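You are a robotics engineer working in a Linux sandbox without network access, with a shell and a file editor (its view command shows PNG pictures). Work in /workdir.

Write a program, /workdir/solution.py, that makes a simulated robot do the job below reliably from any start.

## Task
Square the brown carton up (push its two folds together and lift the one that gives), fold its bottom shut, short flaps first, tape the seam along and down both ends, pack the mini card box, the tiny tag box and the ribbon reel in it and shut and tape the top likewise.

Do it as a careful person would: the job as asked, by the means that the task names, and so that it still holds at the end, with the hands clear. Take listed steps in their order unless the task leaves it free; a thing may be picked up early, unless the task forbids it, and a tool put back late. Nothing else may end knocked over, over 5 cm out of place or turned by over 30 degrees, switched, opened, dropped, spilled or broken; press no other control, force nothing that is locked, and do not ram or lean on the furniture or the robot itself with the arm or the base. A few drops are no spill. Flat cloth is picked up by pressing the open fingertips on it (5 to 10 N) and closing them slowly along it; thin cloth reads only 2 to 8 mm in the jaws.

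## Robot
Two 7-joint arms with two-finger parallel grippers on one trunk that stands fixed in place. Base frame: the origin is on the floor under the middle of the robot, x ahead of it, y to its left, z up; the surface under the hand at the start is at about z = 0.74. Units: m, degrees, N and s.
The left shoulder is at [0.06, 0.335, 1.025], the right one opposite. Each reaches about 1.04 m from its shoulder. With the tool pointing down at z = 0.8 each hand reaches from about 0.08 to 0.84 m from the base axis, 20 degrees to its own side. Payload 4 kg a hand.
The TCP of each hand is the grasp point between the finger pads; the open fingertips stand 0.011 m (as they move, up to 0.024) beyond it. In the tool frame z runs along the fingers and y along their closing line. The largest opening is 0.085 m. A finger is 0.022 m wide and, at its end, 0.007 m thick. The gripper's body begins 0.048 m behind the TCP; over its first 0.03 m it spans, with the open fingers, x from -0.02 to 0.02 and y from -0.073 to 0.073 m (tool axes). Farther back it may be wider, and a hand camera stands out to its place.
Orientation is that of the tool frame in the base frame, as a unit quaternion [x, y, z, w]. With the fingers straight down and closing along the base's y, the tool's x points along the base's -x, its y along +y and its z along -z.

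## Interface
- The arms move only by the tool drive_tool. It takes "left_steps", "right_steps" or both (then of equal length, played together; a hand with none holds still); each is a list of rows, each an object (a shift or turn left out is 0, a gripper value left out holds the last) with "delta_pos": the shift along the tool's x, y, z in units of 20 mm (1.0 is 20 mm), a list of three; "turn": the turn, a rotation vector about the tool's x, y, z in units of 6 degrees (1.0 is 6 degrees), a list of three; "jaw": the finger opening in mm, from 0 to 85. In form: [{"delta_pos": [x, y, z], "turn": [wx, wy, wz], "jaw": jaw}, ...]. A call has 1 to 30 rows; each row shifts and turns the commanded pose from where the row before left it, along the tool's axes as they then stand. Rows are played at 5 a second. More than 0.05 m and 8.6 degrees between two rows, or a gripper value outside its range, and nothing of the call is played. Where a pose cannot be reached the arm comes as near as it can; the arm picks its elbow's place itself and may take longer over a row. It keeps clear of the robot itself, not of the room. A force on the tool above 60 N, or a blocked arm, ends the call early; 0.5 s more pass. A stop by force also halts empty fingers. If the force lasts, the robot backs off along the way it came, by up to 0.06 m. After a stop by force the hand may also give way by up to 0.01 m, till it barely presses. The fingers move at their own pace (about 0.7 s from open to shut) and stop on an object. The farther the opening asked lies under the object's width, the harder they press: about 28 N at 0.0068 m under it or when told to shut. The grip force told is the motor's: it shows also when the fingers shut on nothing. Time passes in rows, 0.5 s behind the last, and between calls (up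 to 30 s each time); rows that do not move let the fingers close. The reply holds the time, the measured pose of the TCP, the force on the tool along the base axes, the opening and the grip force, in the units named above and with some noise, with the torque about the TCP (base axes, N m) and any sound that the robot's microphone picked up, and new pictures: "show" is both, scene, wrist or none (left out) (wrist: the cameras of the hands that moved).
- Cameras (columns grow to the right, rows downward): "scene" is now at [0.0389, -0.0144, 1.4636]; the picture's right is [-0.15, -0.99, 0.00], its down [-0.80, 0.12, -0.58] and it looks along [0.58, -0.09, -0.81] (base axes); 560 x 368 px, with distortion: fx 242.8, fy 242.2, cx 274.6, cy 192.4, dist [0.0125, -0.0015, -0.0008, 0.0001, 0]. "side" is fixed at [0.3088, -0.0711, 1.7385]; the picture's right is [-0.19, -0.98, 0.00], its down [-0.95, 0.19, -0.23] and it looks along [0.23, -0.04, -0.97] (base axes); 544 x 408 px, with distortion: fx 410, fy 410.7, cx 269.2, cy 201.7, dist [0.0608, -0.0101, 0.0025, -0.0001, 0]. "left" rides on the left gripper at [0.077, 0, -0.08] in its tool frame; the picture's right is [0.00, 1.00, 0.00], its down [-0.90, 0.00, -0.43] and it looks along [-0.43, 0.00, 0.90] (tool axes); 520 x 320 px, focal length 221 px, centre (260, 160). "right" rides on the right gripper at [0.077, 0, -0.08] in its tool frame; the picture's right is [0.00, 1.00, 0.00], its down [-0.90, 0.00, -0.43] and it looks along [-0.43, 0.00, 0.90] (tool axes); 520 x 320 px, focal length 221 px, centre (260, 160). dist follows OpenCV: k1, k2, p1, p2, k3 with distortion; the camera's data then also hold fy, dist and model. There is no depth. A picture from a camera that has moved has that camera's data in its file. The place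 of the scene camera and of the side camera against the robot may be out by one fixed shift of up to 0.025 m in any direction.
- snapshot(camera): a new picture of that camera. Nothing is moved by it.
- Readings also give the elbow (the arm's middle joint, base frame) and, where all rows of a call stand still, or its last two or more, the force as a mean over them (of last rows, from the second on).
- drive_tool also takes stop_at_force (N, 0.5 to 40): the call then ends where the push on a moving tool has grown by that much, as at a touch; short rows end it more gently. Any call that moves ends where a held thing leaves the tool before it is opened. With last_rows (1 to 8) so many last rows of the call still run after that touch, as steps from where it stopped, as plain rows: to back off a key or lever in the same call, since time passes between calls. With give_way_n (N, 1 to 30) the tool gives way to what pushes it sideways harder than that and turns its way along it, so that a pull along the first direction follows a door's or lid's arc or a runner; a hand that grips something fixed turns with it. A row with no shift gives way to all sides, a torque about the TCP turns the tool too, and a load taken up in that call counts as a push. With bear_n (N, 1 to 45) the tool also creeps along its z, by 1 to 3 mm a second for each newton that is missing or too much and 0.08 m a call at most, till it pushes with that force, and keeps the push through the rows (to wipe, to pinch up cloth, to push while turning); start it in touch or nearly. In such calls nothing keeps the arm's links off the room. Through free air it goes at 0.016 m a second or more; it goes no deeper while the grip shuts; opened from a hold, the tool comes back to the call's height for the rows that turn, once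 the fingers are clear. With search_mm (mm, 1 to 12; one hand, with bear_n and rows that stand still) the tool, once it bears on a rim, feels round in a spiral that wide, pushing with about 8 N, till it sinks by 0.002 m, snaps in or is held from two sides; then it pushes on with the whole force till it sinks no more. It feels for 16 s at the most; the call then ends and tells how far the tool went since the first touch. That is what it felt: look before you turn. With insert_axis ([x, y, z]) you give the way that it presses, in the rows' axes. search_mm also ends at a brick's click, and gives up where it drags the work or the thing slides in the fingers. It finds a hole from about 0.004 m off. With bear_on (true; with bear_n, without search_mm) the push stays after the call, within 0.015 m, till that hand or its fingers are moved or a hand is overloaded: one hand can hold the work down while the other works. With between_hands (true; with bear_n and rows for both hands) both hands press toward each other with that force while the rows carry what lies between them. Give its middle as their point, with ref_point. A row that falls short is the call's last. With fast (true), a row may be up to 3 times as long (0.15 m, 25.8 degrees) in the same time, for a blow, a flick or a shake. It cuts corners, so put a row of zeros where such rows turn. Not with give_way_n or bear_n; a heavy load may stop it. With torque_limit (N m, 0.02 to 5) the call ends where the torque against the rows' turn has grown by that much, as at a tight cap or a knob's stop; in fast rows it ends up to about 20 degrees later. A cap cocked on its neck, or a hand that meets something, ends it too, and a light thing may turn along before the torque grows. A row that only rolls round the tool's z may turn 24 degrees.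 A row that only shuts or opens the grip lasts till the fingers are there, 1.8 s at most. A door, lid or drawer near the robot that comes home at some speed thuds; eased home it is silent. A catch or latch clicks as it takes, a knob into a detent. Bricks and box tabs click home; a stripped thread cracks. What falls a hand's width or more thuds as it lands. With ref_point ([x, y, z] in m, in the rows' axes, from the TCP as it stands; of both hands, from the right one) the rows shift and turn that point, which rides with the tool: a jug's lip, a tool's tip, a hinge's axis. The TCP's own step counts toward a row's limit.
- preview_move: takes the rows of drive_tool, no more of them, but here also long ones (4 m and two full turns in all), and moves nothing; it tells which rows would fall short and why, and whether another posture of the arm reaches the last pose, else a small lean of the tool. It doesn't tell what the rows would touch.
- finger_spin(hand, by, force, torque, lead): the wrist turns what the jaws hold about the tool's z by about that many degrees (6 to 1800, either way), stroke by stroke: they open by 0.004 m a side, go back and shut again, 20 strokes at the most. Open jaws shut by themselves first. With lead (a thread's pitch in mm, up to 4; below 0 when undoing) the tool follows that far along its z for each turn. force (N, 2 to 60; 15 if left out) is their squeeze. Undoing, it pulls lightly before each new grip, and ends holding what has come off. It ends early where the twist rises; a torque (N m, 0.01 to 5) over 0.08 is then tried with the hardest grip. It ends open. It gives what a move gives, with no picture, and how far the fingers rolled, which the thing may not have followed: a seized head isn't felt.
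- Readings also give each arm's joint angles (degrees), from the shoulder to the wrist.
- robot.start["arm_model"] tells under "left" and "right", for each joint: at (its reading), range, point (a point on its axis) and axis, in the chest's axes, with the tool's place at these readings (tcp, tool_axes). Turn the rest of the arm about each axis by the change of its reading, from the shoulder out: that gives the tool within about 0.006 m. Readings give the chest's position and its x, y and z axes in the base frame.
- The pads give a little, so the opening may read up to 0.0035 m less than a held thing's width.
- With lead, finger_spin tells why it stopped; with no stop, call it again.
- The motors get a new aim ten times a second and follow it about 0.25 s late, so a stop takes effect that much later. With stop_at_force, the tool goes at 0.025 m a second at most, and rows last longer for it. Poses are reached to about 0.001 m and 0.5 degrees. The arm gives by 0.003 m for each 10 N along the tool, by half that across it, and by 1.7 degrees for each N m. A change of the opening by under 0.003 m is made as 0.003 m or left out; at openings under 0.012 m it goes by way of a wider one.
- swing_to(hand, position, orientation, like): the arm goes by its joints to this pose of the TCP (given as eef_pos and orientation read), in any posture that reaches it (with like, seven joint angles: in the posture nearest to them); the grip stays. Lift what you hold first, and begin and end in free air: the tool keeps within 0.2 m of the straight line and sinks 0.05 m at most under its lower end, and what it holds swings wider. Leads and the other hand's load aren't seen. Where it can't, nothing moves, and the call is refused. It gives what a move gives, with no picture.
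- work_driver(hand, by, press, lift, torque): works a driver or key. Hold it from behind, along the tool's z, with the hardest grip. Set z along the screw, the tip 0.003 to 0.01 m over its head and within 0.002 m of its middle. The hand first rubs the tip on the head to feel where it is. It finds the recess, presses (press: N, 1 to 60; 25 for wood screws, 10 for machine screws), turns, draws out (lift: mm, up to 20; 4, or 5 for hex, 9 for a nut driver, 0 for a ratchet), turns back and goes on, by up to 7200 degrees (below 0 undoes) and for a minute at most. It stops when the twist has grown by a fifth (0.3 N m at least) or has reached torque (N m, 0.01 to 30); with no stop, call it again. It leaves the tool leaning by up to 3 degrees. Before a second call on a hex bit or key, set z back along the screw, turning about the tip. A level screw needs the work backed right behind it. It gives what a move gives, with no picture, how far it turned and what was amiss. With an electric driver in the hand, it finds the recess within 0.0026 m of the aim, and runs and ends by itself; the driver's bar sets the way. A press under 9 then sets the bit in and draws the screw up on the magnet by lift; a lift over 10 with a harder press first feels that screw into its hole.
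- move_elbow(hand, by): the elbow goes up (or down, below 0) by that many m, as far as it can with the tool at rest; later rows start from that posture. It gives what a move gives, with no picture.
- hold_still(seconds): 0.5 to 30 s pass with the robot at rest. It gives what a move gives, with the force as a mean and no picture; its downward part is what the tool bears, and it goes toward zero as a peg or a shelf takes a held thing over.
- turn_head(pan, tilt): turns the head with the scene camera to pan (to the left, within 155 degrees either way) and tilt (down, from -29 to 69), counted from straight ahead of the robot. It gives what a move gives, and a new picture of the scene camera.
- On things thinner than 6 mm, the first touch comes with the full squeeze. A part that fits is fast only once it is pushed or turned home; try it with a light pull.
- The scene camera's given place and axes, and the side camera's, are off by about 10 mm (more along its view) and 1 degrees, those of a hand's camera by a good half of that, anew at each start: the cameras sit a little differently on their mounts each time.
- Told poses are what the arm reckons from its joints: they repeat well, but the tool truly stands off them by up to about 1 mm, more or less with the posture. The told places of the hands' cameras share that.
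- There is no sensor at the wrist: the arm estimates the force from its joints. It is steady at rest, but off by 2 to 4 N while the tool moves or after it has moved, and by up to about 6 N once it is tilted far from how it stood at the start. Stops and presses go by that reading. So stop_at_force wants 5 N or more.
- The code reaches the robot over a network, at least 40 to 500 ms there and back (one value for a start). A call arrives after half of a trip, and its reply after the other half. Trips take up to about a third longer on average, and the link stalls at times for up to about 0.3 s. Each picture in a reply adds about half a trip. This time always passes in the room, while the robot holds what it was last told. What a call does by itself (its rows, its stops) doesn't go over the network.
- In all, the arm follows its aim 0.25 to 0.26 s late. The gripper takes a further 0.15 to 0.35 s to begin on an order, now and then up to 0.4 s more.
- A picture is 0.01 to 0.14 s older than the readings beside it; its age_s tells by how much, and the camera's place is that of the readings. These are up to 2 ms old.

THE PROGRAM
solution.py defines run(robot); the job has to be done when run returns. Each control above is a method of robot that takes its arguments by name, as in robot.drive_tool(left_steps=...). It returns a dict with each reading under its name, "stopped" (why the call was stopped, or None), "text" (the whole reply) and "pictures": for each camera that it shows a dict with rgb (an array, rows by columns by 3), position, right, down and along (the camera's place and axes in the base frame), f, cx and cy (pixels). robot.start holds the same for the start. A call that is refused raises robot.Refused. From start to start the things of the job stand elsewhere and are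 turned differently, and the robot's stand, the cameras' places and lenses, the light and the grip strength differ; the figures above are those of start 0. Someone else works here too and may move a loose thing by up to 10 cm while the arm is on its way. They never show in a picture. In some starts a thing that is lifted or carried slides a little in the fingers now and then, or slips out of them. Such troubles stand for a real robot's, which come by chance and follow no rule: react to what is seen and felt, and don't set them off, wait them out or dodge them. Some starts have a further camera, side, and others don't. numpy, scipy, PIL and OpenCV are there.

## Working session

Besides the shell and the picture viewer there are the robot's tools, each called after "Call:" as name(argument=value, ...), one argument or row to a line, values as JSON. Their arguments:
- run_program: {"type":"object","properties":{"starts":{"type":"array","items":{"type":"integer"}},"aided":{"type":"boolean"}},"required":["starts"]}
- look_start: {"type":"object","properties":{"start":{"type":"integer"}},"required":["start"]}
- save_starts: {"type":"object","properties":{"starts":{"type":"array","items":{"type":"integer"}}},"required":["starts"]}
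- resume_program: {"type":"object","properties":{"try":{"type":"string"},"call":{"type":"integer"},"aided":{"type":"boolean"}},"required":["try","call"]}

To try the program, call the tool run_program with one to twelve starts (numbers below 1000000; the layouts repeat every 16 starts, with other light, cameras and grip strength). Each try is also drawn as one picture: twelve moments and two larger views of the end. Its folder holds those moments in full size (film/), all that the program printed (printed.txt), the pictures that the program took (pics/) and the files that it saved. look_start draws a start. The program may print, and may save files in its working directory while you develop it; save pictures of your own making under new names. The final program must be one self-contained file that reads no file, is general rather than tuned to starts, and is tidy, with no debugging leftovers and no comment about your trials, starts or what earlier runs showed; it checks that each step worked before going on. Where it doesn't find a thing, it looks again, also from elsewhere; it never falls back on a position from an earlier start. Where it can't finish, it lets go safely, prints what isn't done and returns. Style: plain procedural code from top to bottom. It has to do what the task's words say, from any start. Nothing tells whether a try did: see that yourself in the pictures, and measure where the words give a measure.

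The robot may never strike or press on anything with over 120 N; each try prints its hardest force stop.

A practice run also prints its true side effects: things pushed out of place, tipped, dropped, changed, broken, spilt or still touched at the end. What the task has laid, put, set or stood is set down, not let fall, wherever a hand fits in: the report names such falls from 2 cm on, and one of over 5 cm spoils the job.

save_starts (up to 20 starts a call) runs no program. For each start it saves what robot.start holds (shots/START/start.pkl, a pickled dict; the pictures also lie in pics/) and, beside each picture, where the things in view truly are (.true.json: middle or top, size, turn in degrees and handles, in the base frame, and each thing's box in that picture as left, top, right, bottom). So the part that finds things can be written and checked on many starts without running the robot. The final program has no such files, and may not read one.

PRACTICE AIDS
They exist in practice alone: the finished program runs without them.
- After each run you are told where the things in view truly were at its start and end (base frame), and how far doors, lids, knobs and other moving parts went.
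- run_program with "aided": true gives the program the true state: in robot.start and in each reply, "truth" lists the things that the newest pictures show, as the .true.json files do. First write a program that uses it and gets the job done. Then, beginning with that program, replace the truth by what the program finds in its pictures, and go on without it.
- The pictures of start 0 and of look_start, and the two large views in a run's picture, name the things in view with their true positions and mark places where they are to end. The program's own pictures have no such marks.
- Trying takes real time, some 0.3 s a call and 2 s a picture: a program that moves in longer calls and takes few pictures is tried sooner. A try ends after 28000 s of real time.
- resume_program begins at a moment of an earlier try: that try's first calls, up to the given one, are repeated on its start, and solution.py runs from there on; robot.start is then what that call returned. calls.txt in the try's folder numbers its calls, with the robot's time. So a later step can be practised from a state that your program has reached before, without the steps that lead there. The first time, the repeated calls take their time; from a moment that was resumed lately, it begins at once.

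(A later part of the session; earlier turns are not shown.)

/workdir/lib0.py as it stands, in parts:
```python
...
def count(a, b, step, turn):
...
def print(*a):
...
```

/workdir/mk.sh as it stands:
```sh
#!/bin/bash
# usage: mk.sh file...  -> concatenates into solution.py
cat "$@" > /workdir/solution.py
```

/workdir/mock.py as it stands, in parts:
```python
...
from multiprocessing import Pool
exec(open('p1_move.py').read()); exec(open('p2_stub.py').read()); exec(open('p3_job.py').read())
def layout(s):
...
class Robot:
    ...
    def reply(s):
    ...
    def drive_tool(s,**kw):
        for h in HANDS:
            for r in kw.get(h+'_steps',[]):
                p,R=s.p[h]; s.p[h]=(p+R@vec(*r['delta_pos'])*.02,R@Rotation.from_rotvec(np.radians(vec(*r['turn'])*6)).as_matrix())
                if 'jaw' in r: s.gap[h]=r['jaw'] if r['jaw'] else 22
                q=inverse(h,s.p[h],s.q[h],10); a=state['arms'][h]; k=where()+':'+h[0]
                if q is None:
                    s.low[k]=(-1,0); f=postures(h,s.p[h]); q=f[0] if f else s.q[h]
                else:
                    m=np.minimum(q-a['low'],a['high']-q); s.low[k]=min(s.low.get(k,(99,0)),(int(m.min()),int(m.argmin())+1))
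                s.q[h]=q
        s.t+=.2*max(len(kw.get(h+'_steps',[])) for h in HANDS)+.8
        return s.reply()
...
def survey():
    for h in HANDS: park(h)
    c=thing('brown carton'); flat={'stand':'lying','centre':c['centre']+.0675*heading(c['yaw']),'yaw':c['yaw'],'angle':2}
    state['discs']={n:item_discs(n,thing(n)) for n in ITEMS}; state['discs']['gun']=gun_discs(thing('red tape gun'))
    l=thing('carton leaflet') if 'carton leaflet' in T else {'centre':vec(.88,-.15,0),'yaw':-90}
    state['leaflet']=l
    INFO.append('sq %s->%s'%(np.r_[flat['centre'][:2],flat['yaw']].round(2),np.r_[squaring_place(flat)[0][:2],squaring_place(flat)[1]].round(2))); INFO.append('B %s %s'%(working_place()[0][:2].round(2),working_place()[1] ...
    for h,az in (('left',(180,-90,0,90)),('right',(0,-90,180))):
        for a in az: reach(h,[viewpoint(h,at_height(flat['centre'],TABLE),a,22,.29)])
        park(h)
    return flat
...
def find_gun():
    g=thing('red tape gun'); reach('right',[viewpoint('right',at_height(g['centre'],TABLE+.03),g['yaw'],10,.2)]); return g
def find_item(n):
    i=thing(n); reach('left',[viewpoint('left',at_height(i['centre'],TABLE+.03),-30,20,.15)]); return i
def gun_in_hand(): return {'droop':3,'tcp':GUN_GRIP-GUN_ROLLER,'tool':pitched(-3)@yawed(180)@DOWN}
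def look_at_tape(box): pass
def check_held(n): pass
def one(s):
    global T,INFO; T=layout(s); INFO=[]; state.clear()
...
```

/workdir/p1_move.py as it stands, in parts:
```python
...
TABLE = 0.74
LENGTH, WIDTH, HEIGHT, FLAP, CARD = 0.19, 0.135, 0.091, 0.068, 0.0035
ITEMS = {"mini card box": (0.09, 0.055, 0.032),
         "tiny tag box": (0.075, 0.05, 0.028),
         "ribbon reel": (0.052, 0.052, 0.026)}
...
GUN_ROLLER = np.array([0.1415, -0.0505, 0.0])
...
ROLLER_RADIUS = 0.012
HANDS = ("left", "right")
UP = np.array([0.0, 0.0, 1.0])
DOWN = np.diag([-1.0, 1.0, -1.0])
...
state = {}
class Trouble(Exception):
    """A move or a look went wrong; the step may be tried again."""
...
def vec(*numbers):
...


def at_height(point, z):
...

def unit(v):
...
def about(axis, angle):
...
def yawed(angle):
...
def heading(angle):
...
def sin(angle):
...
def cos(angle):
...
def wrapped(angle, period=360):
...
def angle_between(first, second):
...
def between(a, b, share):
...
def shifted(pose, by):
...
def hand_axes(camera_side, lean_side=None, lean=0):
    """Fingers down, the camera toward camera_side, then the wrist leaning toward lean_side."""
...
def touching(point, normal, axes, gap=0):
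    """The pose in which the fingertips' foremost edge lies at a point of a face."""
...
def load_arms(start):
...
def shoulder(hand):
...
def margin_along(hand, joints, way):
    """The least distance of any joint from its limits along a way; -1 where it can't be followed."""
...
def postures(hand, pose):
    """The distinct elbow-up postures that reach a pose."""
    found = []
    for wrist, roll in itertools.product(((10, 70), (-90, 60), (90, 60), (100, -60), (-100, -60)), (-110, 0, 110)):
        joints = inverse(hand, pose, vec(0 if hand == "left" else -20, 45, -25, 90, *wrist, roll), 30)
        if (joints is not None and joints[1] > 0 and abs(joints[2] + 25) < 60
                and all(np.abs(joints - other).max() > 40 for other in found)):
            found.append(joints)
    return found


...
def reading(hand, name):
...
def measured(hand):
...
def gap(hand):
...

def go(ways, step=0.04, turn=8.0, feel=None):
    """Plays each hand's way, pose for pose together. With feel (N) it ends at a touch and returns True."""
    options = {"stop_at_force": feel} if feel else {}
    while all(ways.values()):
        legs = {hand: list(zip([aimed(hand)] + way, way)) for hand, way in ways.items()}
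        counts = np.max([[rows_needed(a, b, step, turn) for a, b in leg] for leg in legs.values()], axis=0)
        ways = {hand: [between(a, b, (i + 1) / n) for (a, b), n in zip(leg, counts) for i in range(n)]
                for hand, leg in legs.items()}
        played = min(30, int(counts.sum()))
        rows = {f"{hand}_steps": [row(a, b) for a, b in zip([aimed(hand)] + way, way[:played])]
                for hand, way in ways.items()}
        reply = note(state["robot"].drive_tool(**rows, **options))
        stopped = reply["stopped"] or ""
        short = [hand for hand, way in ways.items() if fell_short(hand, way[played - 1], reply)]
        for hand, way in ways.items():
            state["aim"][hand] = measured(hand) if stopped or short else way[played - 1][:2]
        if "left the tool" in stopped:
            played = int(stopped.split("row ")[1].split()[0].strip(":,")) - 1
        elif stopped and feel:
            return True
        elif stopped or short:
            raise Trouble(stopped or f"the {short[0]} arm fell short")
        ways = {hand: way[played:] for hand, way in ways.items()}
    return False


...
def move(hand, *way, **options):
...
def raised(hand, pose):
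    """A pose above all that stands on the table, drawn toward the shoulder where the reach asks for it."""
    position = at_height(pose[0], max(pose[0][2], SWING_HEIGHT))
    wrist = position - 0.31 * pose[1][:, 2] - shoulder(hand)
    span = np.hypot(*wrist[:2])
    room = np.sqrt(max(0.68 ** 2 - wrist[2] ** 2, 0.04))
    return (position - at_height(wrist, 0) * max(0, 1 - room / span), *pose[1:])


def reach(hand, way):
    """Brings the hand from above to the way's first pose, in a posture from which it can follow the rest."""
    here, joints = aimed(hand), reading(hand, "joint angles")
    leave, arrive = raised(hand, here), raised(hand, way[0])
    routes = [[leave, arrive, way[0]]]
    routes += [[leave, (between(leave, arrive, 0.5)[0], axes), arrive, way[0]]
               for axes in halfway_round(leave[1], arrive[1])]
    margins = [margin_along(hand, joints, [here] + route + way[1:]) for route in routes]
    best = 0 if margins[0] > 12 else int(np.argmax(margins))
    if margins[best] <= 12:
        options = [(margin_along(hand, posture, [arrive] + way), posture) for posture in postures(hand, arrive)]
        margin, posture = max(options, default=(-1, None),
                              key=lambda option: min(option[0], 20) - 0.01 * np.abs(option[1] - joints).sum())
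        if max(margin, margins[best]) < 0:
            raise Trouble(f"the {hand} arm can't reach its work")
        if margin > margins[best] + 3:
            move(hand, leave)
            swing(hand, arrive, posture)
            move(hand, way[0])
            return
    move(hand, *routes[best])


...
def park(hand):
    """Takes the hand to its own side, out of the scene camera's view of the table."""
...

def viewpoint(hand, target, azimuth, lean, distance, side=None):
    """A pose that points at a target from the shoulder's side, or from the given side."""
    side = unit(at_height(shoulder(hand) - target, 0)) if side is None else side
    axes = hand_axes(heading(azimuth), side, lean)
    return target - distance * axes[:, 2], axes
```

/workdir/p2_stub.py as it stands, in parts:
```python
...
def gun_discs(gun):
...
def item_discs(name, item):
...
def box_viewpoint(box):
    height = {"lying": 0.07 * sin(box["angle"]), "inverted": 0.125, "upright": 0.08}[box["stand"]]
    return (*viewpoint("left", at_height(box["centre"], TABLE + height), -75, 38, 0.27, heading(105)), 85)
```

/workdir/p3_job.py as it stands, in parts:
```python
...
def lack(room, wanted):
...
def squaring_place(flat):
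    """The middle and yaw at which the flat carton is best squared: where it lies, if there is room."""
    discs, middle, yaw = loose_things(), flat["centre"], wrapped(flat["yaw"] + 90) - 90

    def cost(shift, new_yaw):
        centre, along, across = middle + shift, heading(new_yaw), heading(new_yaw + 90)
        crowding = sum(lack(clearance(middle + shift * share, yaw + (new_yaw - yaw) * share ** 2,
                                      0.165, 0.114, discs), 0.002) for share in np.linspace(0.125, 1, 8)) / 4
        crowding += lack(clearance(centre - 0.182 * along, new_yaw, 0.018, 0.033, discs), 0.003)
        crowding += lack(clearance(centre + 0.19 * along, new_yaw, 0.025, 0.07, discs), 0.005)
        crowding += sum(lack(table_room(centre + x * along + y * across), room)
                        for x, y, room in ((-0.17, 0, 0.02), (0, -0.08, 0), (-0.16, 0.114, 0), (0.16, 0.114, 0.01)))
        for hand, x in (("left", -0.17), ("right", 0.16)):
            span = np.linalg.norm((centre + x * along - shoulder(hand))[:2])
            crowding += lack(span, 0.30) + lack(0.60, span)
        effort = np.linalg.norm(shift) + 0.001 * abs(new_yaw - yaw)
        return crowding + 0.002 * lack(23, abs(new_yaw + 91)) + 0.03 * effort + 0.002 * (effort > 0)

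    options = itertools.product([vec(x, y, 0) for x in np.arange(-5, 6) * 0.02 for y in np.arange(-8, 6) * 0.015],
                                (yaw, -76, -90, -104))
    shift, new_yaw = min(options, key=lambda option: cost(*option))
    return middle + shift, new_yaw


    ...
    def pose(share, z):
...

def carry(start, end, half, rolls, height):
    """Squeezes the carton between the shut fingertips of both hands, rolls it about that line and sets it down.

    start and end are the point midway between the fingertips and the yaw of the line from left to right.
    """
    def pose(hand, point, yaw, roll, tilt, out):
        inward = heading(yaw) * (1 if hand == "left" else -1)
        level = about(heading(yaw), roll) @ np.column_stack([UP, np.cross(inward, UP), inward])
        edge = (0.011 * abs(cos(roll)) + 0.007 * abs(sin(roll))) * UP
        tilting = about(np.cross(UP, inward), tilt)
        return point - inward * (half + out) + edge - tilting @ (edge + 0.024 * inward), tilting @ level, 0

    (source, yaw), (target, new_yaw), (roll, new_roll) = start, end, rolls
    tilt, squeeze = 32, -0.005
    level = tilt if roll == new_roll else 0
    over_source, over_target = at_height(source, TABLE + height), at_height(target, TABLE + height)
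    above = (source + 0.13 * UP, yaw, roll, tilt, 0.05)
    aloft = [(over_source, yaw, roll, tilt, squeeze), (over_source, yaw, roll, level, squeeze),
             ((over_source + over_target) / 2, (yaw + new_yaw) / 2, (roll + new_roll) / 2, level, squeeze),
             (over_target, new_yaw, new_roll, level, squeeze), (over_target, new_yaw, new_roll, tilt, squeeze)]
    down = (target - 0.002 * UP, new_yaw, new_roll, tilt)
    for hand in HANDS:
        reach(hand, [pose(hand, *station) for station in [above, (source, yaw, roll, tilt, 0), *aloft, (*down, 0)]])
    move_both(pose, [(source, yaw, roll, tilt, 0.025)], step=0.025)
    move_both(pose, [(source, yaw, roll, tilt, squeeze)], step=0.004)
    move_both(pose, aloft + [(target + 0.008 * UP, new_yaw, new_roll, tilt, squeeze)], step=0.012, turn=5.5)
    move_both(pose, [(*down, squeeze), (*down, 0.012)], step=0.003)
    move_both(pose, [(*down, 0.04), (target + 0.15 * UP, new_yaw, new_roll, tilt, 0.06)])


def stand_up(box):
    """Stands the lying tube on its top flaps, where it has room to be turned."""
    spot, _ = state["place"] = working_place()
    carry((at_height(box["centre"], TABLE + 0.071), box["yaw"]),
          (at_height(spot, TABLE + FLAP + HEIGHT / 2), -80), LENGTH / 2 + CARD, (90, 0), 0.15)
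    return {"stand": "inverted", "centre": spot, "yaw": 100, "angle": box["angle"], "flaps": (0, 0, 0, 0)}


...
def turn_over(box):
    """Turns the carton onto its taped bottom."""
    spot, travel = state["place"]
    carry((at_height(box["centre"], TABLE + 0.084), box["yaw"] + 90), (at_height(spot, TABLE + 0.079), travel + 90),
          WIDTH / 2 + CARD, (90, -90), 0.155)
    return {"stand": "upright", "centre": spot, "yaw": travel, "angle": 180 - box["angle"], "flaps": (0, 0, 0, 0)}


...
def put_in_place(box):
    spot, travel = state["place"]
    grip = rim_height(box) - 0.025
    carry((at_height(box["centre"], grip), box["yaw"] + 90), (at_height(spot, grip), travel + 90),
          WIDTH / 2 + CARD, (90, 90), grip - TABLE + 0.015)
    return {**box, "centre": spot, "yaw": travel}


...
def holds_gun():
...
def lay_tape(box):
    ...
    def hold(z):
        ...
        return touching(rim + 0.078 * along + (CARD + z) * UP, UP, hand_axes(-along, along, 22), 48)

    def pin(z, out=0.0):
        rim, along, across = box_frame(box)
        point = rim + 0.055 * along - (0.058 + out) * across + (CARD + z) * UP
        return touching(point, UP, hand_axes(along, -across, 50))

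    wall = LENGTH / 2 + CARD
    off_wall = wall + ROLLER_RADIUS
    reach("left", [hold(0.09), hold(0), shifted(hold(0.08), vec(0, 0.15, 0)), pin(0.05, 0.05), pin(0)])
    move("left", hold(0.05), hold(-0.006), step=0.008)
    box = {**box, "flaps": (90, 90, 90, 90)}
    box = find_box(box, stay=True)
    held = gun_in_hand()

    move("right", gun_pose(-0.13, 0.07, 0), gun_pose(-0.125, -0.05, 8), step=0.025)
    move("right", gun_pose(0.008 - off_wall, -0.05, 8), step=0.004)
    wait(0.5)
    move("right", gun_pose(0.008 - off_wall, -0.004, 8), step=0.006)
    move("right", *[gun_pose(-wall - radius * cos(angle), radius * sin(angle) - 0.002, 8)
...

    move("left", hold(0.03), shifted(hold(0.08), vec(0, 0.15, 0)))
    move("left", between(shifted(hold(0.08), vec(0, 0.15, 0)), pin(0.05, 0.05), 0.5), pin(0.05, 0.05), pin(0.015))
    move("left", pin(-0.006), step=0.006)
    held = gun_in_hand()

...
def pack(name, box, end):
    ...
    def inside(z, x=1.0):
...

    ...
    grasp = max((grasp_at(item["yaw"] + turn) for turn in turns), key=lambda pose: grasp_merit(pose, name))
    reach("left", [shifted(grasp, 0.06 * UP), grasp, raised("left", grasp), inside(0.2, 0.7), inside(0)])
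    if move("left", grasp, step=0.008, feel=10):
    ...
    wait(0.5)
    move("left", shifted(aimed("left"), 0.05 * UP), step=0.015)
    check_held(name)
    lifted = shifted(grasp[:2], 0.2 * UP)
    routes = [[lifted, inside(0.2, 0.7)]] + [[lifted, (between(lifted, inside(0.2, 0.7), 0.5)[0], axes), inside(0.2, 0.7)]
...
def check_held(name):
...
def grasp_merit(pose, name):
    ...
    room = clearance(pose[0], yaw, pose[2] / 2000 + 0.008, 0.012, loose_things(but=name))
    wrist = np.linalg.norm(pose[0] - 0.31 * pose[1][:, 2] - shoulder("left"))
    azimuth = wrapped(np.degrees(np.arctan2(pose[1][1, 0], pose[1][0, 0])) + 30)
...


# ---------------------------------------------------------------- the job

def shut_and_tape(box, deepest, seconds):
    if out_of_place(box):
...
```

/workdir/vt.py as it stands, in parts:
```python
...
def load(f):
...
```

```bash
cd /workdir && python3 - <<'E'
s=open('p3_job.py').read()
def rep(a,b,n=1):
    global s
    assert s.count(a)>=1,a
    s=s.replace(a,b)
rep('''        return crowding + 0.002 * lack(23, abs(new_yaw + 91)) + 0.03''','''        best_yaw = -93 + 70 * ((centre + WIDTH / 2 * along)[1] + 0.22)
        return crowding + 0.002 * lack(13, abs(new_yaw - best_yaw)) + 0.03''')
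rep('(yaw, -76, -90, -104))','(yaw, -82, -92, -102))')
rep('def carry(start, end, half, rolls, height):','def carry(start, end, half, rolls):')
a=s.index('    tilt, squeeze = 32, -0.005'); b=s.index('    down = (target - 0.002')
s=s[:a]+'''    tilt, squeeze = 40, -0.005
    above = (source + 0.13 * UP, yaw, roll, tilt, 0.05)
    if roll == new_roll:
        aloft = [(source + 0.02 * UP, yaw, roll, tilt), (target + 0.02 * UP, new_yaw, roll, tilt)]
    else:
        free, free_yaw = vec(0.47, -0.17, TABLE + 0.19), yaw + wrapped(-88 - yaw)
        aloft = [(at_height(source, free[2]), yaw, roll, tilt), (free, free_yaw, roll, tilt), (free, free_yaw, roll, 0),
                 (free, free_yaw, (roll + new_roll) / 2, 0), (free, free_yaw, new_roll, 0),
                 (free, free_yaw, new_roll, tilt), (at_height(target, free[2]), new_yaw, new_roll, tilt)]
    aloft = [(*station, squeeze) for station in aloft]
'''+s[b:]
rep(', -80), LENGTH / 2 + CARD, (90, 0), 0.15)',', -85), LENGTH / 2 + CARD, (90, 0))')
rep('"yaw": 100,','"yaw": 95,')
rep('(90, -90), 0.155)','(90, -90))'); rep('(90, 90), grip - TABLE + 0.015)','(90, 90))')
rep('''        point = rim + 0.055 * along - (0.058 + out) * across + (CARD + z) * UP
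        return touching(point, UP, hand_axes(along, -across, 50))''','''        point = rim - 0.068 * along - (0.053 + out) * across + (CARD + z) * UP
        return touching(point, UP, hand_axes(-along, -across, 45))''')
rep('''shifted(hold(0.08), vec(0, 0.15, 0)), pin(0.05, 0.05), pin(0)])''','''aside, pin(0.05, 0.05), pin(0)])''')
rep('''    off_wall = wall + ROLLER_RADIUS
''','''    off_wall = wall + ROLLER_RADIUS
    aside = shifted(hold(0.06), -0.15 * heading(box["yaw"] + 90))
''')
rep('''    move("left", hold(0.03), shifted(hold(0.08), vec(0, 0.15, 0)))
    move("left", between(shifted(hold(0.08), vec(0, 0.15, 0)), pin(0.05, 0.05), 0.5), pin(0.05, 0.05), pin(0.015))
    move("left", pin(-0.006), step=0.006)
''','''    move("left", hold(0.03), aside, pin(0.05, 0.05), pin(0.015), step=0.03, turn=6)
    move("left", pin(-0.006), step=0.006)
    look_at_far_end(box)
''')
open('p3_job.py','w').write(s)
s=open('p1_move.py').read()
rep('joints[1] > 0 and','joints[1] > -25 and')
rep('''    return (position - at_height(wrist, 0) * max(0, 1 - room / span), *pose[1:])''','''    return (position + at_height(wrist, 0) * (np.clip(span, 0.24, room) / span - 1), *pose[1:])''')
rep('max(0.68 ** 2 - wrist[2] ** 2, 0.04)','max(0.68 ** 2 - wrist[2] ** 2, 0.06)')
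a=s.index('def viewpoint')
s=s[:a]+'''def viewpoint(hand, target, distance, turn=0):
    """A pose that points at a target from above; the camera faces away from the shoulder, then turns."""
    outward = at_height(target - shoulder(hand), 0)
    lean = np.clip(130 * (np.linalg.norm(outward) - 0.40), -15, 32)
    axes = hand_axes(yawed(turn) @ unit(outward), -unit(outward), lean)
    return target - distance * axes[:, 2], axes, 85
'''
open('p1_move.py','w').write(s)
s=open('p2_stub.py').read()
a=s.index('    return (*viewpoint(')
s=s[:a]+'''    axes = hand_axes(heading(-75), heading(105), 36)
    return at_height(box["centre"], TABLE + height) - 0.27 * axes[:, 2], axes, 85
'''
open('p2_stub.py','w').write(s)
s=open('mock.py').read()
rep("(('left',(180,-90,0,90)),('right',(0,-90,180)))","(('left',(-120,0,120)),('right',(-120,0,120)))")
rep("TABLE),a,22,.29)","TABLE),.29,a)"); rep("g['yaw'],10,.2)",".2)"); rep("-30,20,.15)",".15)")
rep("def look_at_tape(box): pass","def look_at_tape(box): pass\ndef look_at_far_end(box): pass\nnp.set_printoptions(suppress=True)")
open('mock.py','w').write(s)
E
export OMP_NUM_THREADS=1 OPENBLAS_NUM_THREADS=1; time python3 mock.py
```

```text
0 t=1026 sq [  0.49  -0.14 -83.  ]->[  0.49  -0.14 -83.  ] B [ 0.49 -0.18] 194
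     low: reach:l=-1(q0) | 9 swings
1 t=1024 sq [  0.58  -0.08 -87.  ]->[  0.58  -0.08 -87.  ] B [ 0.5  -0.18] 194
     low: reach:l=-1(q0) | 9 swings
2 t=1030 sq [   0.41   -0.13 -102.  ]->[   0.41   -0.13 -102.  ] B [ 0.5  -0.18] 194
     low: reach:l=-1(q0) | 9 swings
3 t=1052 sq [   0.51   -0.21 -103.  ]->[  0.49  -0.19 -92.  ] B [ 0.49 -0.18] 194
     low: reach:l=-1(q0) | 9 swings
4 t=1055 sq [  0.5   -0.22 -90.  ]->[  0.5  -0.2 -90. ] B [ 0.49 -0.17] 194
     low: reach:l=-1(q0) | 9 swings
5 t=1046 sq [  0.55  -0.27 -96.  ]->[  0.51  -0.22 -92.  ] B [ 0.49 -0.18] 194
     low: reach:l=-1(q0) | 9 swings
6 t=1043 sq [   0.5    -0.29 -106.  ]->[  0.46  -0.27 -92.  ] B [ 0.5  -0.17] 194
     low: park.reach:r=5(q7) reach:l=-1(q0) | 8 swings
7 t=1030 sq [  0.42  -0.18 -85.  ]->[  0.42  -0.18 -85.  ] B [ 0.44 -0.11] 204
     low: reach:l=-1(q0) turn_over.carry:l=2(q4) | 9 swings
8 t=650 sq [  0.42  -0.06 -97.  ]->[  0.42  -0.06 -97.  ] B [ 0.48 -0.13] 200 TROUBLE the left arm can't reach its work in ['pack', 'reach']
     low: reach:l=-1(q0) pack.reach:l=7(q4) pack:l=4(q4) pack.set_jaws:l=4(q4) | 9 swings
9 t=1051 sq [  0.6   -0.18 -74.  ]->[  0.56  -0.17 -82.  ] B [ 0.5  -0.18] 194
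     low: reach:l=-1(q0) | 7 swings
10 t=1048 sq [   0.33   -0.21 -105.  ]->[   0.39   -0.19 -102.  ] B [ 0.43 -0.14] 202
     low: turn_over.carry:l=4(q4) | 7 swings
11 t=1048 sq [   0.49   -0.23 -100.  ]->[   0.45   -0.25 -100.  ] B [ 0.49 -0.18] 194
     low: reach:l=-1(q0) | 9 swings
12 t=1052 sq [  0.53  -0.11 -20.  ]->[  0.51  -0.15 -82.  ] B [ 0.49 -0.18] 194
     low: reach:l=-1(q0) | 9 swings
13 t=1028 sq [  0.5  -0.2 -98. ]->[  0.5  -0.2 -98. ] B [ 0.49 -0.18] 194
     low: reach:l=-1(q0) | 9 swings
14 t=1057 sq [  0.49  -0.19 -21.  ]->[  0.49  -0.2  -92.  ] B [ 0.5  -0.18] 194
     low: park.reach:r=4(q7) reach:l=-1(q0) | 10 swings
15 t=1047 sq [   0.48   -0.22 -112.  ]->[   0.46   -0.21 -102.  ] B [ 0.49 -0.18] 194
     low: reach:l=-1(q0) | 9 swings
real	1m39.788s
user	3m8.915s
sys	0m0.192s
```

```bash
cd /workdir && python3 - <<'E'
s=open('p3_job.py').read()
def rep(a,b,n=1):
    global s
    assert s.count(a)>=1,a
    s=s.replace(a,b)
rep('''grasp, raised("left", grasp), inside(0.2, 0.7), inside(0)])''','''grasp, raised("left", grasp)])''')
a=s.index('    lifted = shifted(grasp[:2]'); b=s.index('    check_held(name)\n    box = find_box')
s=s[:a]+'    reach("left", [inside(0.22, 0.7), inside(0)])\n'+s[b:]
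open('p3_job.py','w').write(s)
s=open('mock.py').read()
rep("s.low[k]=(-1,0);","s.low[k]=(-1,0); len(sys.argv)>1 and print(k,s.t,s.p[h][0].round(2),s.p[h][1][:,2].round(2),s.q[h].round());")
open('mock.py','w').write(s)
E
python3 mock.py 0 8
```

```text
0 t=1027 sq [  0.49  -0.14 -83.  ]->[  0.49  -0.14 -83.  ] B [ 0.49 -0.18] 194
     low: reach:l=-1(q0)
     swings: stand_up.carry:l stand_up.carry:r park:r fold_short_flaps:l turn_over.carry:l turn_over.carry:r park:r reach:l spread_long_flaps:l
8 t=660 sq [  0.42  -0.06 -97.  ]->[  0.42  -0.06 -97.  ] B [ 0.48 -0.13] 200 TROUBLE the left arm can't reach its work in ['pack', 'reach']
     low: reach:l=-1(q0) pack.reach:l=7(q4) pack:l=4(q4) pack.set_jaws:l=4(q4)
     swings: stand_up.carry:l stand_up.carry:r park:r fold_short_flaps:l turn_over.carry:l turn_over.carry:r park:r reach:l spread_long_flaps:l pack:l pack:l
```

```bash
cd /workdir && sed -i 's/len(sys.argv)>1 and print(k,s.t,s.p\[h\]\[0\].round(2),s.p\[h\]\[1\]\[:,2\].round(2),s.q\[h\].round());/len(sys.argv)>1 and INFO.append("\\n"+str((k,round(s.t),s.p[h][0].round(2),s.p[h][1][:,2].round(2),s.q[h].round())));/' mock.py && python3 mock.py 0 8 | cut -c1-200; python3 - <<'E'
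exec(open('/workdir/p1_move.py').read())
import pickle
load_arms(pickle.load(open('/workdir/shots/0/start.pkl','rb')))
for az in (57,237):
    ax=hand_axes(heading(az),-heading(az),14); g=(vec(.295,.215,.766),ax)
    a=raised('left',g); print(az,a[0],[(q.round(),margin_along('left',q,[a,g])) for q in postures('left',a)])
E
```

```text
0 t=1027 sq [  0.49  -0.14 -83.  ]->[  0.49  -0.14 -83.  ] B [ 0.49 -0.18] 194 
('reach:l', 530, array([ 0.46, -0.03,  1.09]), array([ 0.19, -0.74, -0.64]), array([   6.,   15.,  -18.,  110.,  119.,  -40., -172.]))
     low: reach:l=-1(q0)
     swings: stand_up.carry:l stand_up.carry:r park:r fold_short_flaps:l turn_over.carry:l turn_over.carry:r park:r reach:l spread_long_flaps:l
8 t=660 sq [  0.42  -0.06 -97.  ]->[  0.42  -0.06 -97.  ] B [ 0.48 -0.13] 200 
('reach:l', 534, array([0.43, 0.01, 1.09]), array([ 0.26, -0.72, -0.64]), array([  -9.,    9.,  -30.,  119.,  115.,  -36., -170.])) TROUBLE the left arm can't reach its work in ['pack', 'reach']
     low: reach:l=-1(q0) pack.reach:l=7(q4) pack:l=4(q4) pack.set_jaws:l=4(q4)
     swings: stand_up.carry:l stand_up.carry:r park:r fold_short_flaps:l turn_over.carry:l turn_over.carry:r park:r reach:l spread_long_flaps:l pack:l pack:l
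57 [0.295 0.215 1.09 ] [(array([ 10.,  -7., -27., 105.,  11.,  82., -96.]), np.float64(4.426076303481921)), (array([  10.,   -6.,  -28.,  105., -169.,  -82.,   83.]), np.float64(4.686188272477608))]
237 [0.295 0.215 1.09 ] [(array([-22.,  -4., -30., 103., -15.,  86., 117.]), np.float64(7.9975079454192155)), (array([-20.,  -4., -28., 103., 166., -86., -63.]), np.float64(7.575500973331486))]
```

```bash
cd /workdir && python3 - <<'E'
s=open('p3_job.py').read()
def rep(a,b,n=1):
    global s
    assert s.count(a)>=1,a
    s=s.replace(a,b)
a=s.index('    wrist = np.linalg.norm(pose[0] - 0.31'); b=s.index('\n\n# ---------------------------------------------------------------- the job')
s=s[:a]+'''    way = [raised("left", pose), pose]
    margin = max((margin_along("left", posture, way) for posture in postures("left", way[0])), default=-1)
    return min(margin, 15) - 100 * (margin < 2) - 2000 * lack(room, 0.005)
'''+s[b:]
rep('grasp, raised("left", grasp)])','grasp])')
open('p3_job.py','w').write(s)
s=open('p1_move.py').read()
rep('''    routes = [[leave, arrive, way[0]]]
''','''    way = way + [raised(hand, way[-1])]
    routes = [[leave, arrive, way[0]]]
''')
open('p1_move.py','w').write(s)
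E
export OMP_NUM_THREADS=1 OPENBLAS_NUM_THREADS=1; time python3 mock.py 2>&1 | cut -c1-170
```

```text
0 t=1022 sq [  0.49  -0.14 -83.  ]->[  0.49  -0.14 -83.  ] B [ 0.49 -0.18] 194
     low:  | 7 swings
1 t=1043 sq [  0.58  -0.08 -87.  ]->[  0.58  -0.08 -87.  ] B [ 0.5  -0.18] 194
     low:  | 9 swings
2 t=1026 sq [   0.41   -0.13 -102.  ]->[   0.41   -0.13 -102.  ] B [ 0.5  -0.18] 194
     low:  | 7 swings
3 t=1047 sq [   0.51   -0.21 -103.  ]->[  0.49  -0.19 -92.  ] B [ 0.49 -0.18] 194
     low:  | 7 swings
4 t=1055 sq [  0.5   -0.22 -90.  ]->[  0.5  -0.2 -90. ] B [ 0.49 -0.17] 194
     low:  | 7 swings
5 t=1051 sq [  0.55  -0.27 -96.  ]->[  0.51  -0.22 -92.  ] B [ 0.49 -0.18] 194
     low: pack.reach:l=7(q6) | 8 swings
6 t=1042 sq [   0.5    -0.29 -106.  ]->[  0.46  -0.27 -92.  ] B [ 0.5  -0.17] 194
     low: park.reach:r=5(q7) | 6 swings
7 t=1041 sq [  0.42  -0.18 -85.  ]->[  0.42  -0.18 -85.  ] B [ 0.44 -0.11] 204
     low: reach:l=-1(q0) turn_over.carry:l=2(q4) | 9 swings
8 t=1042 sq [  0.42  -0.06 -97.  ]->[  0.42  -0.06 -97.  ] B [ 0.48 -0.13] 200
     low: reach:l=-1(q0) | 9 swings
9 t=1051 sq [  0.6   -0.18 -74.  ]->[  0.56  -0.17 -82.  ] B [ 0.5  -0.18] 194
     low:  | 5 swings
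10 t=1059 sq [   0.33   -0.21 -105.  ]->[   0.39   -0.19 -102.  ] B [ 0.43 -0.14] 202
     low: turn_over.carry:l=4(q4) | 8 swings
11 t=1046 sq [   0.49   -0.23 -100.  ]->[   0.45   -0.25 -100.  ] B [ 0.49 -0.18] 194
     low:  | 7 swings
12 t=1062 sq [  0.53  -0.11 -20.  ]->[  0.51  -0.15 -82.  ] B [ 0.49 -0.18] 194
     low:  | 8 swings
13 t=1032 sq [  0.5  -0.2 -98. ]->[  0.5  -0.2 -98. ] B [ 0.49 -0.18] 194
     low: pack.reach:l=7(q6) | 8 swings
14 t=1061 sq [  0.49  -0.19 -21.  ]->[  0.49  -0.2  -92.  ] B [ 0.5  -0.18] 194
     low: park.reach:r=4(q7) | 9 swings
15 t=1049 sq [   0.48   -0.22 -112.  ]->[   0.46   -0.21 -102.  ] B [ 0.49 -0.18] 194
     low:  | 7 swings
real	1m46.233s
user	3m22.806s
sys	0m0.171s
```

```bash
cd /workdir && python3 - <<'E'
s=open('p1_move.py').read()
def rep(a,b,n=1):
    global s
    assert s.count(a)>=1,a
    s=s.replace(a,b)
rep('''            move(hand, leave)
            swing''','''            move(hand, leave, loosely=True)
            swing''')
rep('''def go(ways, step=0.04, turn=8.0, feel=None):
    """Plays each hand's way, pose for pose together. With feel (N) it ends at a touch and returns True."""''','''def go(ways, step=0.04, turn=8.0, feel=None, loosely=False):
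    """Plays each hand's way, pose for pose together.

    With feel (N) it ends at a touch, and loosely it ends where an arm falls short; it then returns True.
    """''')
rep('''        elif stopped and feel:''','''        elif (stopped and feel) or (short and loosely and not stopped):''')
open('p1_move.py','w').write(s)
E
cat > devlog.py <<'E'


# ================= dev: logging
import sys, pickle, time, traceback
np.set_printoptions(precision=4, suppress=True, linewidth=200)
_log = open('log.txt', 'w'); TRUTH = {}; DUMP = []
def print(*a):
    _log.write(' '.join(str(x) for x in a) + '\n'); _log.flush()
def _where():
    f = sys._getframe(2); names = []
    while f:
        if f.f_code.co_name in globals() and f.f_code.co_name not in ('go', 'move', 'move_both', 'run', '_run', 'shut_and_tape', 'note', 'attempt'): names.append('%s:%d' % (f.f_code.co_name, f.f_lineno))
        f = f.f_back
    return '.'.join(n.split(':')[0] for n in names[:0:-1]) + '.' + (names[0] if names else '')
_note = note
def note(reply):
    for t in reply.get('truth') or []: TRUTH[t['name']] = t
    state['calls'] = state.get('calls', 0) + 1
    return _note(reply)
_go = go
def go(ways, **kw):
    try: return _go(ways, **kw)
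    finally:
        r = state['readings']
        for h, w in ways.items():
            p, R = measured(h)
            print(' #%d t%.0f' % (state['calls'], r['time']), _where(), h[0], p.round(3), 'e', ((p - w[-1][0]) * 1000).round().astype(int), '%.1f' % angle_between(R, w[-1][1]), 'F', reading(h, 'force').round().astype(int), 'T', reading(h, 'ft_torque').round(1), 'g%.1f' % gap(h), 'q', reading(h, 'joint angles').round().astype(int))
        if r['stopped']: print('>> STOPPED', r['stopped'])
        for l in r['text'].split('\n'):
            if 'short' in l or 'sound' in l or 'heard' in l: print('>> TEXT', l[:300])
_swing = swing
def swing(hand, pose, posture):
    _swing(hand, pose, posture); print(' #%d swing' % state['calls'], _where(), hand, posture.round(), reading(hand, 'joint angles').round())
def dump(tag, pics, **extra):
    DUMP.append({'tag': tag, 'call': state['calls'], 'pics': {c: {**{k: v for k, v in p.items() if k != 'rgb'}, 'png': cv2.imencode('.png', np.asarray(p['rgb']))[1].tobytes()} for c, p in pics.items()},
        'truth': dict(TRUTH), 'hands': {h: (*measured(h), gap(h)) for h in HANDS}, **extra})
    if len(DUMP) % 8 == 0: pickle.dump(DUMP, open('dump.pkl', 'wb'))
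def true_box(box):
    c = TRUTH['brown carton']; X = heading(c['yaw']); Y = np.cross(UP, X)
    d = vec(*TRUTH['brown carton inside']['top']) - c['centre']
    roll = wrapped(np.degrees(np.arctan2(d @ UP, d @ Y) - np.arctan2(0.069, -0.04)))
    for t in state['readings'].get('truth') or []:
        if t['name'][13:] in ('left wall', 'right wall'): state['th'] = t['now']
        if t['name'][13:] == 'back wall': state['th'] = 180 - t['now']
    th = state.get('th', 2)
    centre = c['centre'] + yawed(c['yaw']) @ about((1, 0, 0), roll) @ vec(0.0675 * cos(th), 0, 0.00175 + 0.0675 * sin(th))
    stand = 'lying' if abs(roll) < 45 else 'inverted' if -135 < roll < 0 else 'upright' if 0 < roll < 135 else 'back'
    yaw = c['yaw'] if stand == 'lying' else box['yaw'] + wrapped(c['yaw'] - box['yaw'], 180)
    return {**box, 'stand': stand, 'centre': at_height(centre, 0), 'yaw': yaw, 'angle': 180 - th if stand == 'upright' else th, 'z': centre[2], 'roll': roll}
def true_flaps():
    return ' '.join('%s=%.0f' % (''.join(w[0] for w in n.split()[2:4]), t['now']) for n, t in sorted(TRUTH.items()) if 'flap' in n and abs(t['now']) > 1.5)
def true_thing(n):
    t = TRUTH[n]; return {'centre': at_height(t['centre'], 0), 'yaw': t['yaw']}
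def true_held():
    from scipy.optimize import least_squares
    g = TRUTH['red tape gun']; p, R = measured('right')
    c = vec(*g['centre']); hd = vec(*g['handles'][0]); R0 = R @ (yawed(180) @ DOWN).T
    def res(x):
        G = R0 @ Rotation.from_rotvec(x).as_matrix()
        return np.r_[(G @ vec(-0.0928, -0.017, 0) - (hd - c)) / 0.0005, (np.degrees(np.arccos(G[2, 2])) - g['tilt']) / 0.4, x[0] / 0.03, x[2] / 0.03,
            wrapped(np.degrees(np.arctan2(G[1, 0], G[0, 0])) - g['yaw']) / 0.4 * np.hypot(G[0, 0], G[1, 0])]
    s = least_squares(res, np.zeros(3)); G = R0 @ Rotation.from_rotvec(s.x).as_matrix()
    return {'droop': np.degrees(s.x[1]), 'tcp': G.T @ (p - c) - GUN_ROLLER, 'tool': G.T @ R, 'rot': np.degrees(s.x), 'roller': c + G @ GUN_ROLLER}
def things_line():
    return ' | '.join('%s %s y%.0f t%.0f' % (n.split()[1], TRUTH[n]['centre'], TRUTH[n]['yaw'], TRUTH[n].get('tilt', 0)) for n in (*ITEMS, 'red tape gun') if n in TRUTH)
_run = run
def run(robot):
    for t in robot.start.get('truth') or []: TRUTH[t['name']] = t
    t0 = time.time()
    try: _run(robot)
    except Exception: print('>> ERROR', traceback.format_exc())
    print('>> END real %.0f s' % (time.time() - t0), things_line(), true_flaps()); pickle.dump(DUMP, open('dump.pkl', 'wb'))
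E
cat > devtruth.py <<'E'


# ================= dev: truth instead of vision
def shoot(*cams):
    return {c: note(state['robot'].snapshot(camera=c))['pictures'][c] for c in cams}
def survey():
    for h in HANDS: park(h)
    note(state['robot'].turn_head(pan=-12, tilt=54))
    dump('survey', shoot('scene'))
    flat = true_box({'yaw': -90}); print('>> flat', flat, things_line())
    for h in HANDS:
        for a in (-120, 0, 120):
            reach(h, [viewpoint(h, at_height(flat['centre'], TABLE), .29, a)]); dump('calib', shoot(h))
        park(h)
    state['leaflet'] = true_thing('carton leaflet') if 'carton leaflet' in TRUTH else {'centre': vec(.88, -.15, 0), 'yaw': -90}
    return find_box(flat)
def find_box(box, stay=False):
    if not stay:
        if not holds_gun(): park('right')
        reach('left', [box_viewpoint(box)])
    pics = shoot('scene', 'left'); t = true_box(box); dump('box', pics, expect=box, true=t, stay=stay, where=_where())
    state['discs'] = {n: item_discs(n, true_thing(n)) for n in ITEMS}; state['discs']['gun'] = gun_discs(true_thing('red tape gun'))
    print('>> #%d t%.0f box' % (state['calls'], state['readings']['time']), t['stand'], t['centre'][:2].round(3), 'z%.3f y%.0f a%.1f' % (t['z'], t['yaw'], t['angle']), 'd', ((t['centre'] - box['centre'])[:2] * 1000).round(), '%.0f' % (t['yaw'] - box['yaw']), true_flaps())
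    if t['stand'] != box['stand']: raise Trouble('stand')
    return t
def find_gun():
    g = true_thing('red tape gun'); reach('right', [viewpoint('right', at_height(g['centre'], TABLE + .03), .2)]); dump('gun', shoot('right'))
    print('>> gun', TRUTH['red tape gun']['centre'], TRUTH['red tape gun']['yaw']); return true_thing('red tape gun')
def find_item(n):
    i = true_thing(n); reach('left', [viewpoint('left', at_height(i['centre'], TABLE + .03), .15)]); dump('item', shoot('left'), name=n)
    print('>> item', things_line()); return true_thing(n)
def gun_in_hand():
    pics = shoot('right'); h = true_held(); dump('held', pics, true=h)
    print('>> #%d held' % state['calls'], (h['tcp'] + GUN_ROLLER).round(4), 'rot', h['rot'].round(1), 'roller', h['roller'].round(3)); return h
def look_at_tape(box): pass
def look_at_far_end(box): dump('far', shoot('left'), true=true_box(box))
E
./mk.sh p1_move.py p2_stub.py p3_job.py devlog.py devtruth.py; python3 -c "import ast;ast.parse(open('solution.py').read())"
```

```text
(no output)
```

Call:
run_program(
  starts=[0,12,10],
  aided=true,
)

```text
start 0: the program ran to its end; ended at 284 s after 84 calls; force stops 0; side effects: none; picture: runs/029_start0/film.png
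truly, at the start (base frame, m): brown carton middle [0.481, -0.077, 0.742], turned -83.0 degrees; mini card box middle [0.633, 0.079, 0.756], turned 9.0 degrees; brown carton inside top [0.442, -0.082, 0.811], turned -83.0 degrees; tiny tag box middle [0.503, 0.1, 0.754], turned 144.0 degrees; ribbon reel middle [0.764, 0.078, 0.753], turned -167.0 degrees; brown carton back top flap middle [0.576, -0.202, 0.75], turned to 0.0 degrees (shut 90.0, open 0.0); brown carton back wall middle [0.497, -0.211, 0.75], turned to 178.0 degrees (shut 90.0, open 0.0); brown carton back bottom flap middle [0.417, -0.221, 0.75], turned to 0.0 degrees (shut 90.0, open 0.0); red tape gun middle [0.538, -0.52, 0.769], turned 5.0 degrees; brown carton front top flap middle [0.56, -0.068, 0.742], turned to 0.0 degrees (shut 90.0, open 0.0); brown carton left top flap middle [0.553, -0.041, 0.748], turned to 0.0 degrees (shut 90.0, open 0.0); brown carton left wall middle [0.478, -0.05, 0.748], turned to 2.0 degrees (shut 90.0, open 0.0); brown carton front bottom flap middle [0.401, -0.087, 0.742], turned to 0.0 degrees (shut 90.0, open 0.0); carton leaflet middle [0.878, -0.221, 0.873], turned -81.0 degrees; brown carton left bottom flap middle [0.402, -0.059, 0.748], turned to 0.0 degrees (shut 90.0, open 0.0)
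truly, at the end (base frame, m): brown carton middle [0.504, -0.245, 0.854], turned 14.0 degrees; mini card box middle [0.633, 0.079, 0.756], turned 9.0 degrees; brown carton inside top [0.487, -0.178, 0.894], turned 14.0 degrees; tiny tag box middle [0.503, 0.1, 0.754], turned 144.0 degrees; ribbon reel middle [0.764, 0.078, 0.753], turned -167.0 degrees; brown carton right bottom flap middle [0.595, -0.153, 0.93], turned to 0.0 degrees (shut 90.0, open 0.0); brown carton back bottom flap middle [0.497, -0.107, 0.934], turned to 0.0 degrees (shut 90.0, open 0.0); brown carton right wall middle [0.595, -0.153, 0.854], turned to 78.5 degrees (shut 90.0, open 0.0); brown carton front bottom flap middle [0.504, -0.245, 0.934], turned to 0.1 degrees (shut 90.0, open 0.0); brown carton back wall middle [0.497, -0.107, 0.854], turned to 101.5 degrees (shut 90.0, open 0.0); brown carton left bottom flap middle [0.407, -0.199, 0.93], turned to -0.0 degrees (shut 90.0, open 0.0); brown carton right top flap middle [0.595, -0.153, 0.778], turned to 0.0 degrees (shut 90.0, open 0.0); brown carton left wall middle [0.407, -0.199, 0.854], turned to 78.5 degrees (shut 90.0, open 0.0); brown carton back top flap middle [0.497, -0.107, 0.774], turned to 0.1 degrees (shut 90.0, open 0.0); brown carton front top flap middle [0.504, -0.245, 0.774], turned to 0.9 degrees (shut 90.0, open 0.0); carton leaflet middle [0.878, -0.221, 0.873], turned -81.0 degrees
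truly, parts that move: brown carton back top flap turns from 90 (shut) to 0 (open) degrees: 0 at the start, 0 to 0.1 on the way, 0.1 at the end; brown carton back wall turns from 90 (shut) to 0 (open) degrees: 178 at the start, 47.5 to 178 on the way, 101.5 at the end; brown carton back bottom flap turns from 90 (shut) to 0 (open) degrees: 0 at the start, 0 to 0 on the way, 0 at the end; brown carton front top flap turns from 90 (shut) to 0 (open) degrees: 0 at the start, 0 to 1.3 on the way, 0.9 at the end; brown carton left top flap turns from 90 (shut) to 0 (open) degrees: 0 at the start, 0 to 0 on the way, -0 at the end; brown carton left wall turns from 90 (shut) to 0 (open) degrees: 2 at the start, 2 to 132.5 on the way, 78.5 at the end; brown carton front bottom flap turns from 90 (shut) to 0 (open) degrees: 0 at the start, 0 to 0.1 on the way, 0.1 at the end; brown carton left bottom flap turns from 90 (shut) to 0 (open) degrees: 0 at the start, 0 to 0 on the way, -0 at the end

start 12: the program ran to its end; ended at 244 s after 66 calls; force stops 0; side effects: none; picture: runs/029_start12/film.png
truly, at the start (base frame, m): brown carton middle [0.467, -0.086, 0.742], turned -20.0 degrees; mini card box middle [0.54, 0.098, 0.756], turned 113.0 degrees; brown carton inside top [0.453, -0.124, 0.811], turned -20.0 degrees; tiny tag box middle [0.347, 0.106, 0.754], turned 89.0 degrees; ribbon reel middle [0.652, 0.126, 0.753], turned 51.0 degrees; brown carton back bottom flap middle [0.565, -0.208, 0.75], turned to 0.0 degrees (shut 90.0, open 0.0); brown carton front bottom flap middle [0.439, -0.162, 0.742], turned to 0.0 degrees (shut 90.0, open 0.0); brown carton left bottom flap middle [0.414, -0.148, 0.748], turned to 0.0 degrees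 (shut 90.0, open 0.0); brown carton back wall middle [0.593, -0.133, 0.75], turned to 178.0 degrees (shut 90.0, open 0.0); brown carton left wall middle [0.441, -0.077, 0.748], turned to 2.0 degrees (shut 90.0, open 0.0); red tape gun middle [0.557, -0.462, 0.769], turned -17.0 degrees; brown carton left top flap middle [0.467, -0.005, 0.748], turned to 0.0 degrees (shut 90.0, open 0.0); brown carton back top flap middle [0.621, -0.058, 0.75], turned to 0.0 degrees (shut 90.0, open 0.0); brown carton front top flap middle [0.494, -0.011, 0.742], turned to 0.0 degrees (shut 90.0, open 0.0)
truly, at the end (base frame, m): brown carton middle [0.584, -0.149, 0.742], turned -25.0 degrees; mini card box middle [0.54, 0.098, 0.756], turned 113.0 degrees; brown carton inside top [0.567, -0.184, 0.811], turned -25.0 degrees; tiny tag box middle [0.347, 0.106, 0.754], turned 89.0 degrees; ribbon reel middle [0.652, 0.126, 0.753], turned 51.0 degrees; brown carton left wall middle [0.497, -0.108, 0.811], turned to 89.4 degrees (shut 90.0, open 0.0); brown carton left bottom flap middle [0.465, -0.176, 0.811], turned to -0.0 degrees (shut 90.0, open 0.0); brown carton left top flap middle [0.53, -0.039, 0.811], turned to -0.0 degrees (shut 90.0, open 0.0); brown carton back wall middle [0.585, -0.149, 0.88], turned to 90.6 degrees (shut 90.0, open 0.0); brown carton back bottom flap middle [0.551, -0.222, 0.88], turned to 0.5 degrees (shut 90.0, open 0.0); brown carton back top flap middle [0.62, -0.077, 0.88], turned to 0.0 degrees (shut 90.0, open 0.0); brown carton front bottom flap middle [0.55, -0.221, 0.742], turned to 0.1 degrees (shut 90.0, open 0.0); brown carton front top flap middle [0.619, -0.076, 0.742], turned to 0.3 degrees (shut 90.0, open 0.0); brown carton right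 bottom flap middle [0.64, -0.259, 0.811], turned to -0.1 degrees (shut 90.0, open 0.0); brown carton right top flap middle [0.705, -0.121, 0.811], turned to -0.0 degrees (shut 90.0, open 0.0); red tape gun middle [0.557, -0.462, 0.769], turned -17.0 degrees
truly, parts that move: brown carton back bottom flap turns from 90 (shut) to 0 (open) degrees: 0 at the start, 0 to 0.5 on the way, 0.5 at the end; brown carton front bottom flap turns from 90 (shut) to 0 (open) degrees: 0 at the start, 0 to 0.1 on the way, 0.1 at the end; brown carton left bottom flap turns from 90 (shut) to 0 (open) degrees: 0 at the start, 0 to 0 on the way, -0 at the end; brown carton back wall turns from 90 (shut) to 0 (open) degrees: 178 at the start, 47 to 178 on the way, 90.6 at the end; brown carton left wall turns from 90 (shut) to 0 (open) degrees: 2 at the start, 2 to 133 on the way, 89.4 at the end; brown carton left top flap turns from 90 (shut) to 0 (open) degrees: 0 at the start, 0 to 0 on the way, -0 at the end; brown carton back top flap turns from 90 (shut) to 0 (open) degrees: 0 at the start, 0 to 0 on the way, 0 at the end; brown carton front top flap turns from 90 (shut) to 0 (open) degrees: 0 at the start, 0 to 0.3 on the way, 0.3 at the end

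start 10: the program ran to its end; ended at 231 s after 64 calls; force stops 0; side effects: none; picture: runs/029_start10/film.png
truly, at the start (base frame, m): brown carton middle [0.35, -0.141, 0.742], turned -105.0 degrees; mini card box middle [0.457, 0.054, 0.756], turned 99.0 degrees; brown carton inside top [0.311, -0.131, 0.811], turned -105.0 degrees; tiny tag box middle [0.327, 0.035, 0.754], turned 113.0 degrees; ribbon reel middle [0.627, 0.103, 0.753], turned 5.0 degrees; carton leaflet middle [0.702, -0.2, 0.873], turned -85.0 degrees; brown carton back top flap middle [0.393, -0.291, 0.75], turned to 0.0 degrees (shut 90.0, open 0.0); brown carton front top flap middle [0.427, -0.161, 0.742], turned to 0.0 degrees (shut 90.0, open 0.0); brown carton left top flap middle [0.43, -0.133, 0.748], turned to 0.0 degrees (shut 90.0, open 0.0); red tape gun middle [0.402, -0.506, 0.769], turned 13.0 degrees; brown carton back wall middle [0.316, -0.271, 0.75], turned to 178.0 degrees (shut 90.0, open 0.0); brown carton left wall middle [0.357, -0.114, 0.748], turned to 2.0 degrees (shut 90.0, open 0.0); brown carton left bottom flap middle [0.283, -0.095, 0.748], turned to 0.0 degrees (shut 90.0, open 0.0); brown carton back bottom flap middle [0.238, -0.251, 0.75], turned to 0.0 degrees (shut 90.0, open 0.0); brown carton front bottom flap middle [0.272, -0.121, 0.742], turned to 0.0 degrees (shut 90.0, open 0.0)
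truly, at the end (base frame, m): mini card box middle [0.457, 0.054, 0.756], turned 99.0 degrees; brown carton inside top [0.339, -0.258, 0.811], turned -89.0 degrees; tiny tag box middle [0.327, 0.035, 0.754], turned 113.0 degrees; ribbon reel middle [0.627, 0.103, 0.753], turned 5.0 degrees; brown carton left bottom flap middle [0.302, -0.231, 0.748], turned to 0.3 degrees (shut 90.0, open 0.0); brown carton left wall middle [0.378, -0.23, 0.748], turned to 2.0 degrees (shut 90.0, open 0.0); brown carton front bottom flap middle [0.299, -0.259, 0.742], turned to 0.1 degrees (shut 90.0, open 0.0); red tape gun middle [0.407, -0.544, 0.769], turned -4.0 degrees; brown carton left top flap middle [0.455, -0.229, 0.748], turned to 0.0 degrees (shut 90.0, open 0.0); brown carton front top flap middle [0.459, -0.256, 0.742], turned to 0.1 degrees (shut 90.0, open 0.0); brown carton back bottom flap middle [0.301, -0.393, 0.75], turned to 0.0 degrees (shut 90.0, open 0.0); brown carton back wall middle [0.381, -0.392, 0.75], turned to 178.0 degrees (shut 90.0, open 0.0); brown carton back top flap middle [0.461, -0.391, 0.75], turned to 0.0 degrees (shut 90.0, open 0.0); yellow t-shirt middle [0.614, -0.767, 0.777], its own corners (two of the hem, then the upper outer ends) [[0.628, -0.816, 0.745], [0.568, -0.798, 0.746], [0.527, -0.769, 0.745], [0.627, -0.732, 0.746]], the middle of its top edge [0.568, -0.785, 0.791], 18% lying open; t-shirt basket middle [0.602, -0.77, 0.772], turned 0.0 degrees
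truly, parts that move: brown carton back top flap turns from 90 (shut) to 0 (open) degrees: 0 at the start, 0 to 0 on the way, 0 at the end; brown carton front top flap turns from 90 (shut) to 0 (open) degrees: 0 at the start, 0 to 0.1 on the way, 0.1 at the end; brown carton left top flap turns from 90 (shut) to 0 (open) degrees: 0 at the start, 0 to 0 on the way, 0 at the end; brown carton back wall turns from 90 (shut) to 0 (open) degrees: 178 at the start, 178 to 178 on the way, 178 at the end; brown carton left wall turns from 90 (shut) to 0 (open) degrees: 2 at the start, 2 to 2 on the way, 2 at the end; brown carton left bottom flap turns from 90 (shut) to 0 (open) degrees: 0 at the start, 0 to 0.3 on the way, 0.3 at the end; brown carton back bottom flap turns from 90 (shut) to 0 (open) degrees: 0 at the start, 0 to 0 on the way, 0 at the end; brown carton front bottom flap turns from 90 (shut) to 0 (open) degrees: 0 at the start, 0 to 0.1 on the way, 0.1 at the end
```

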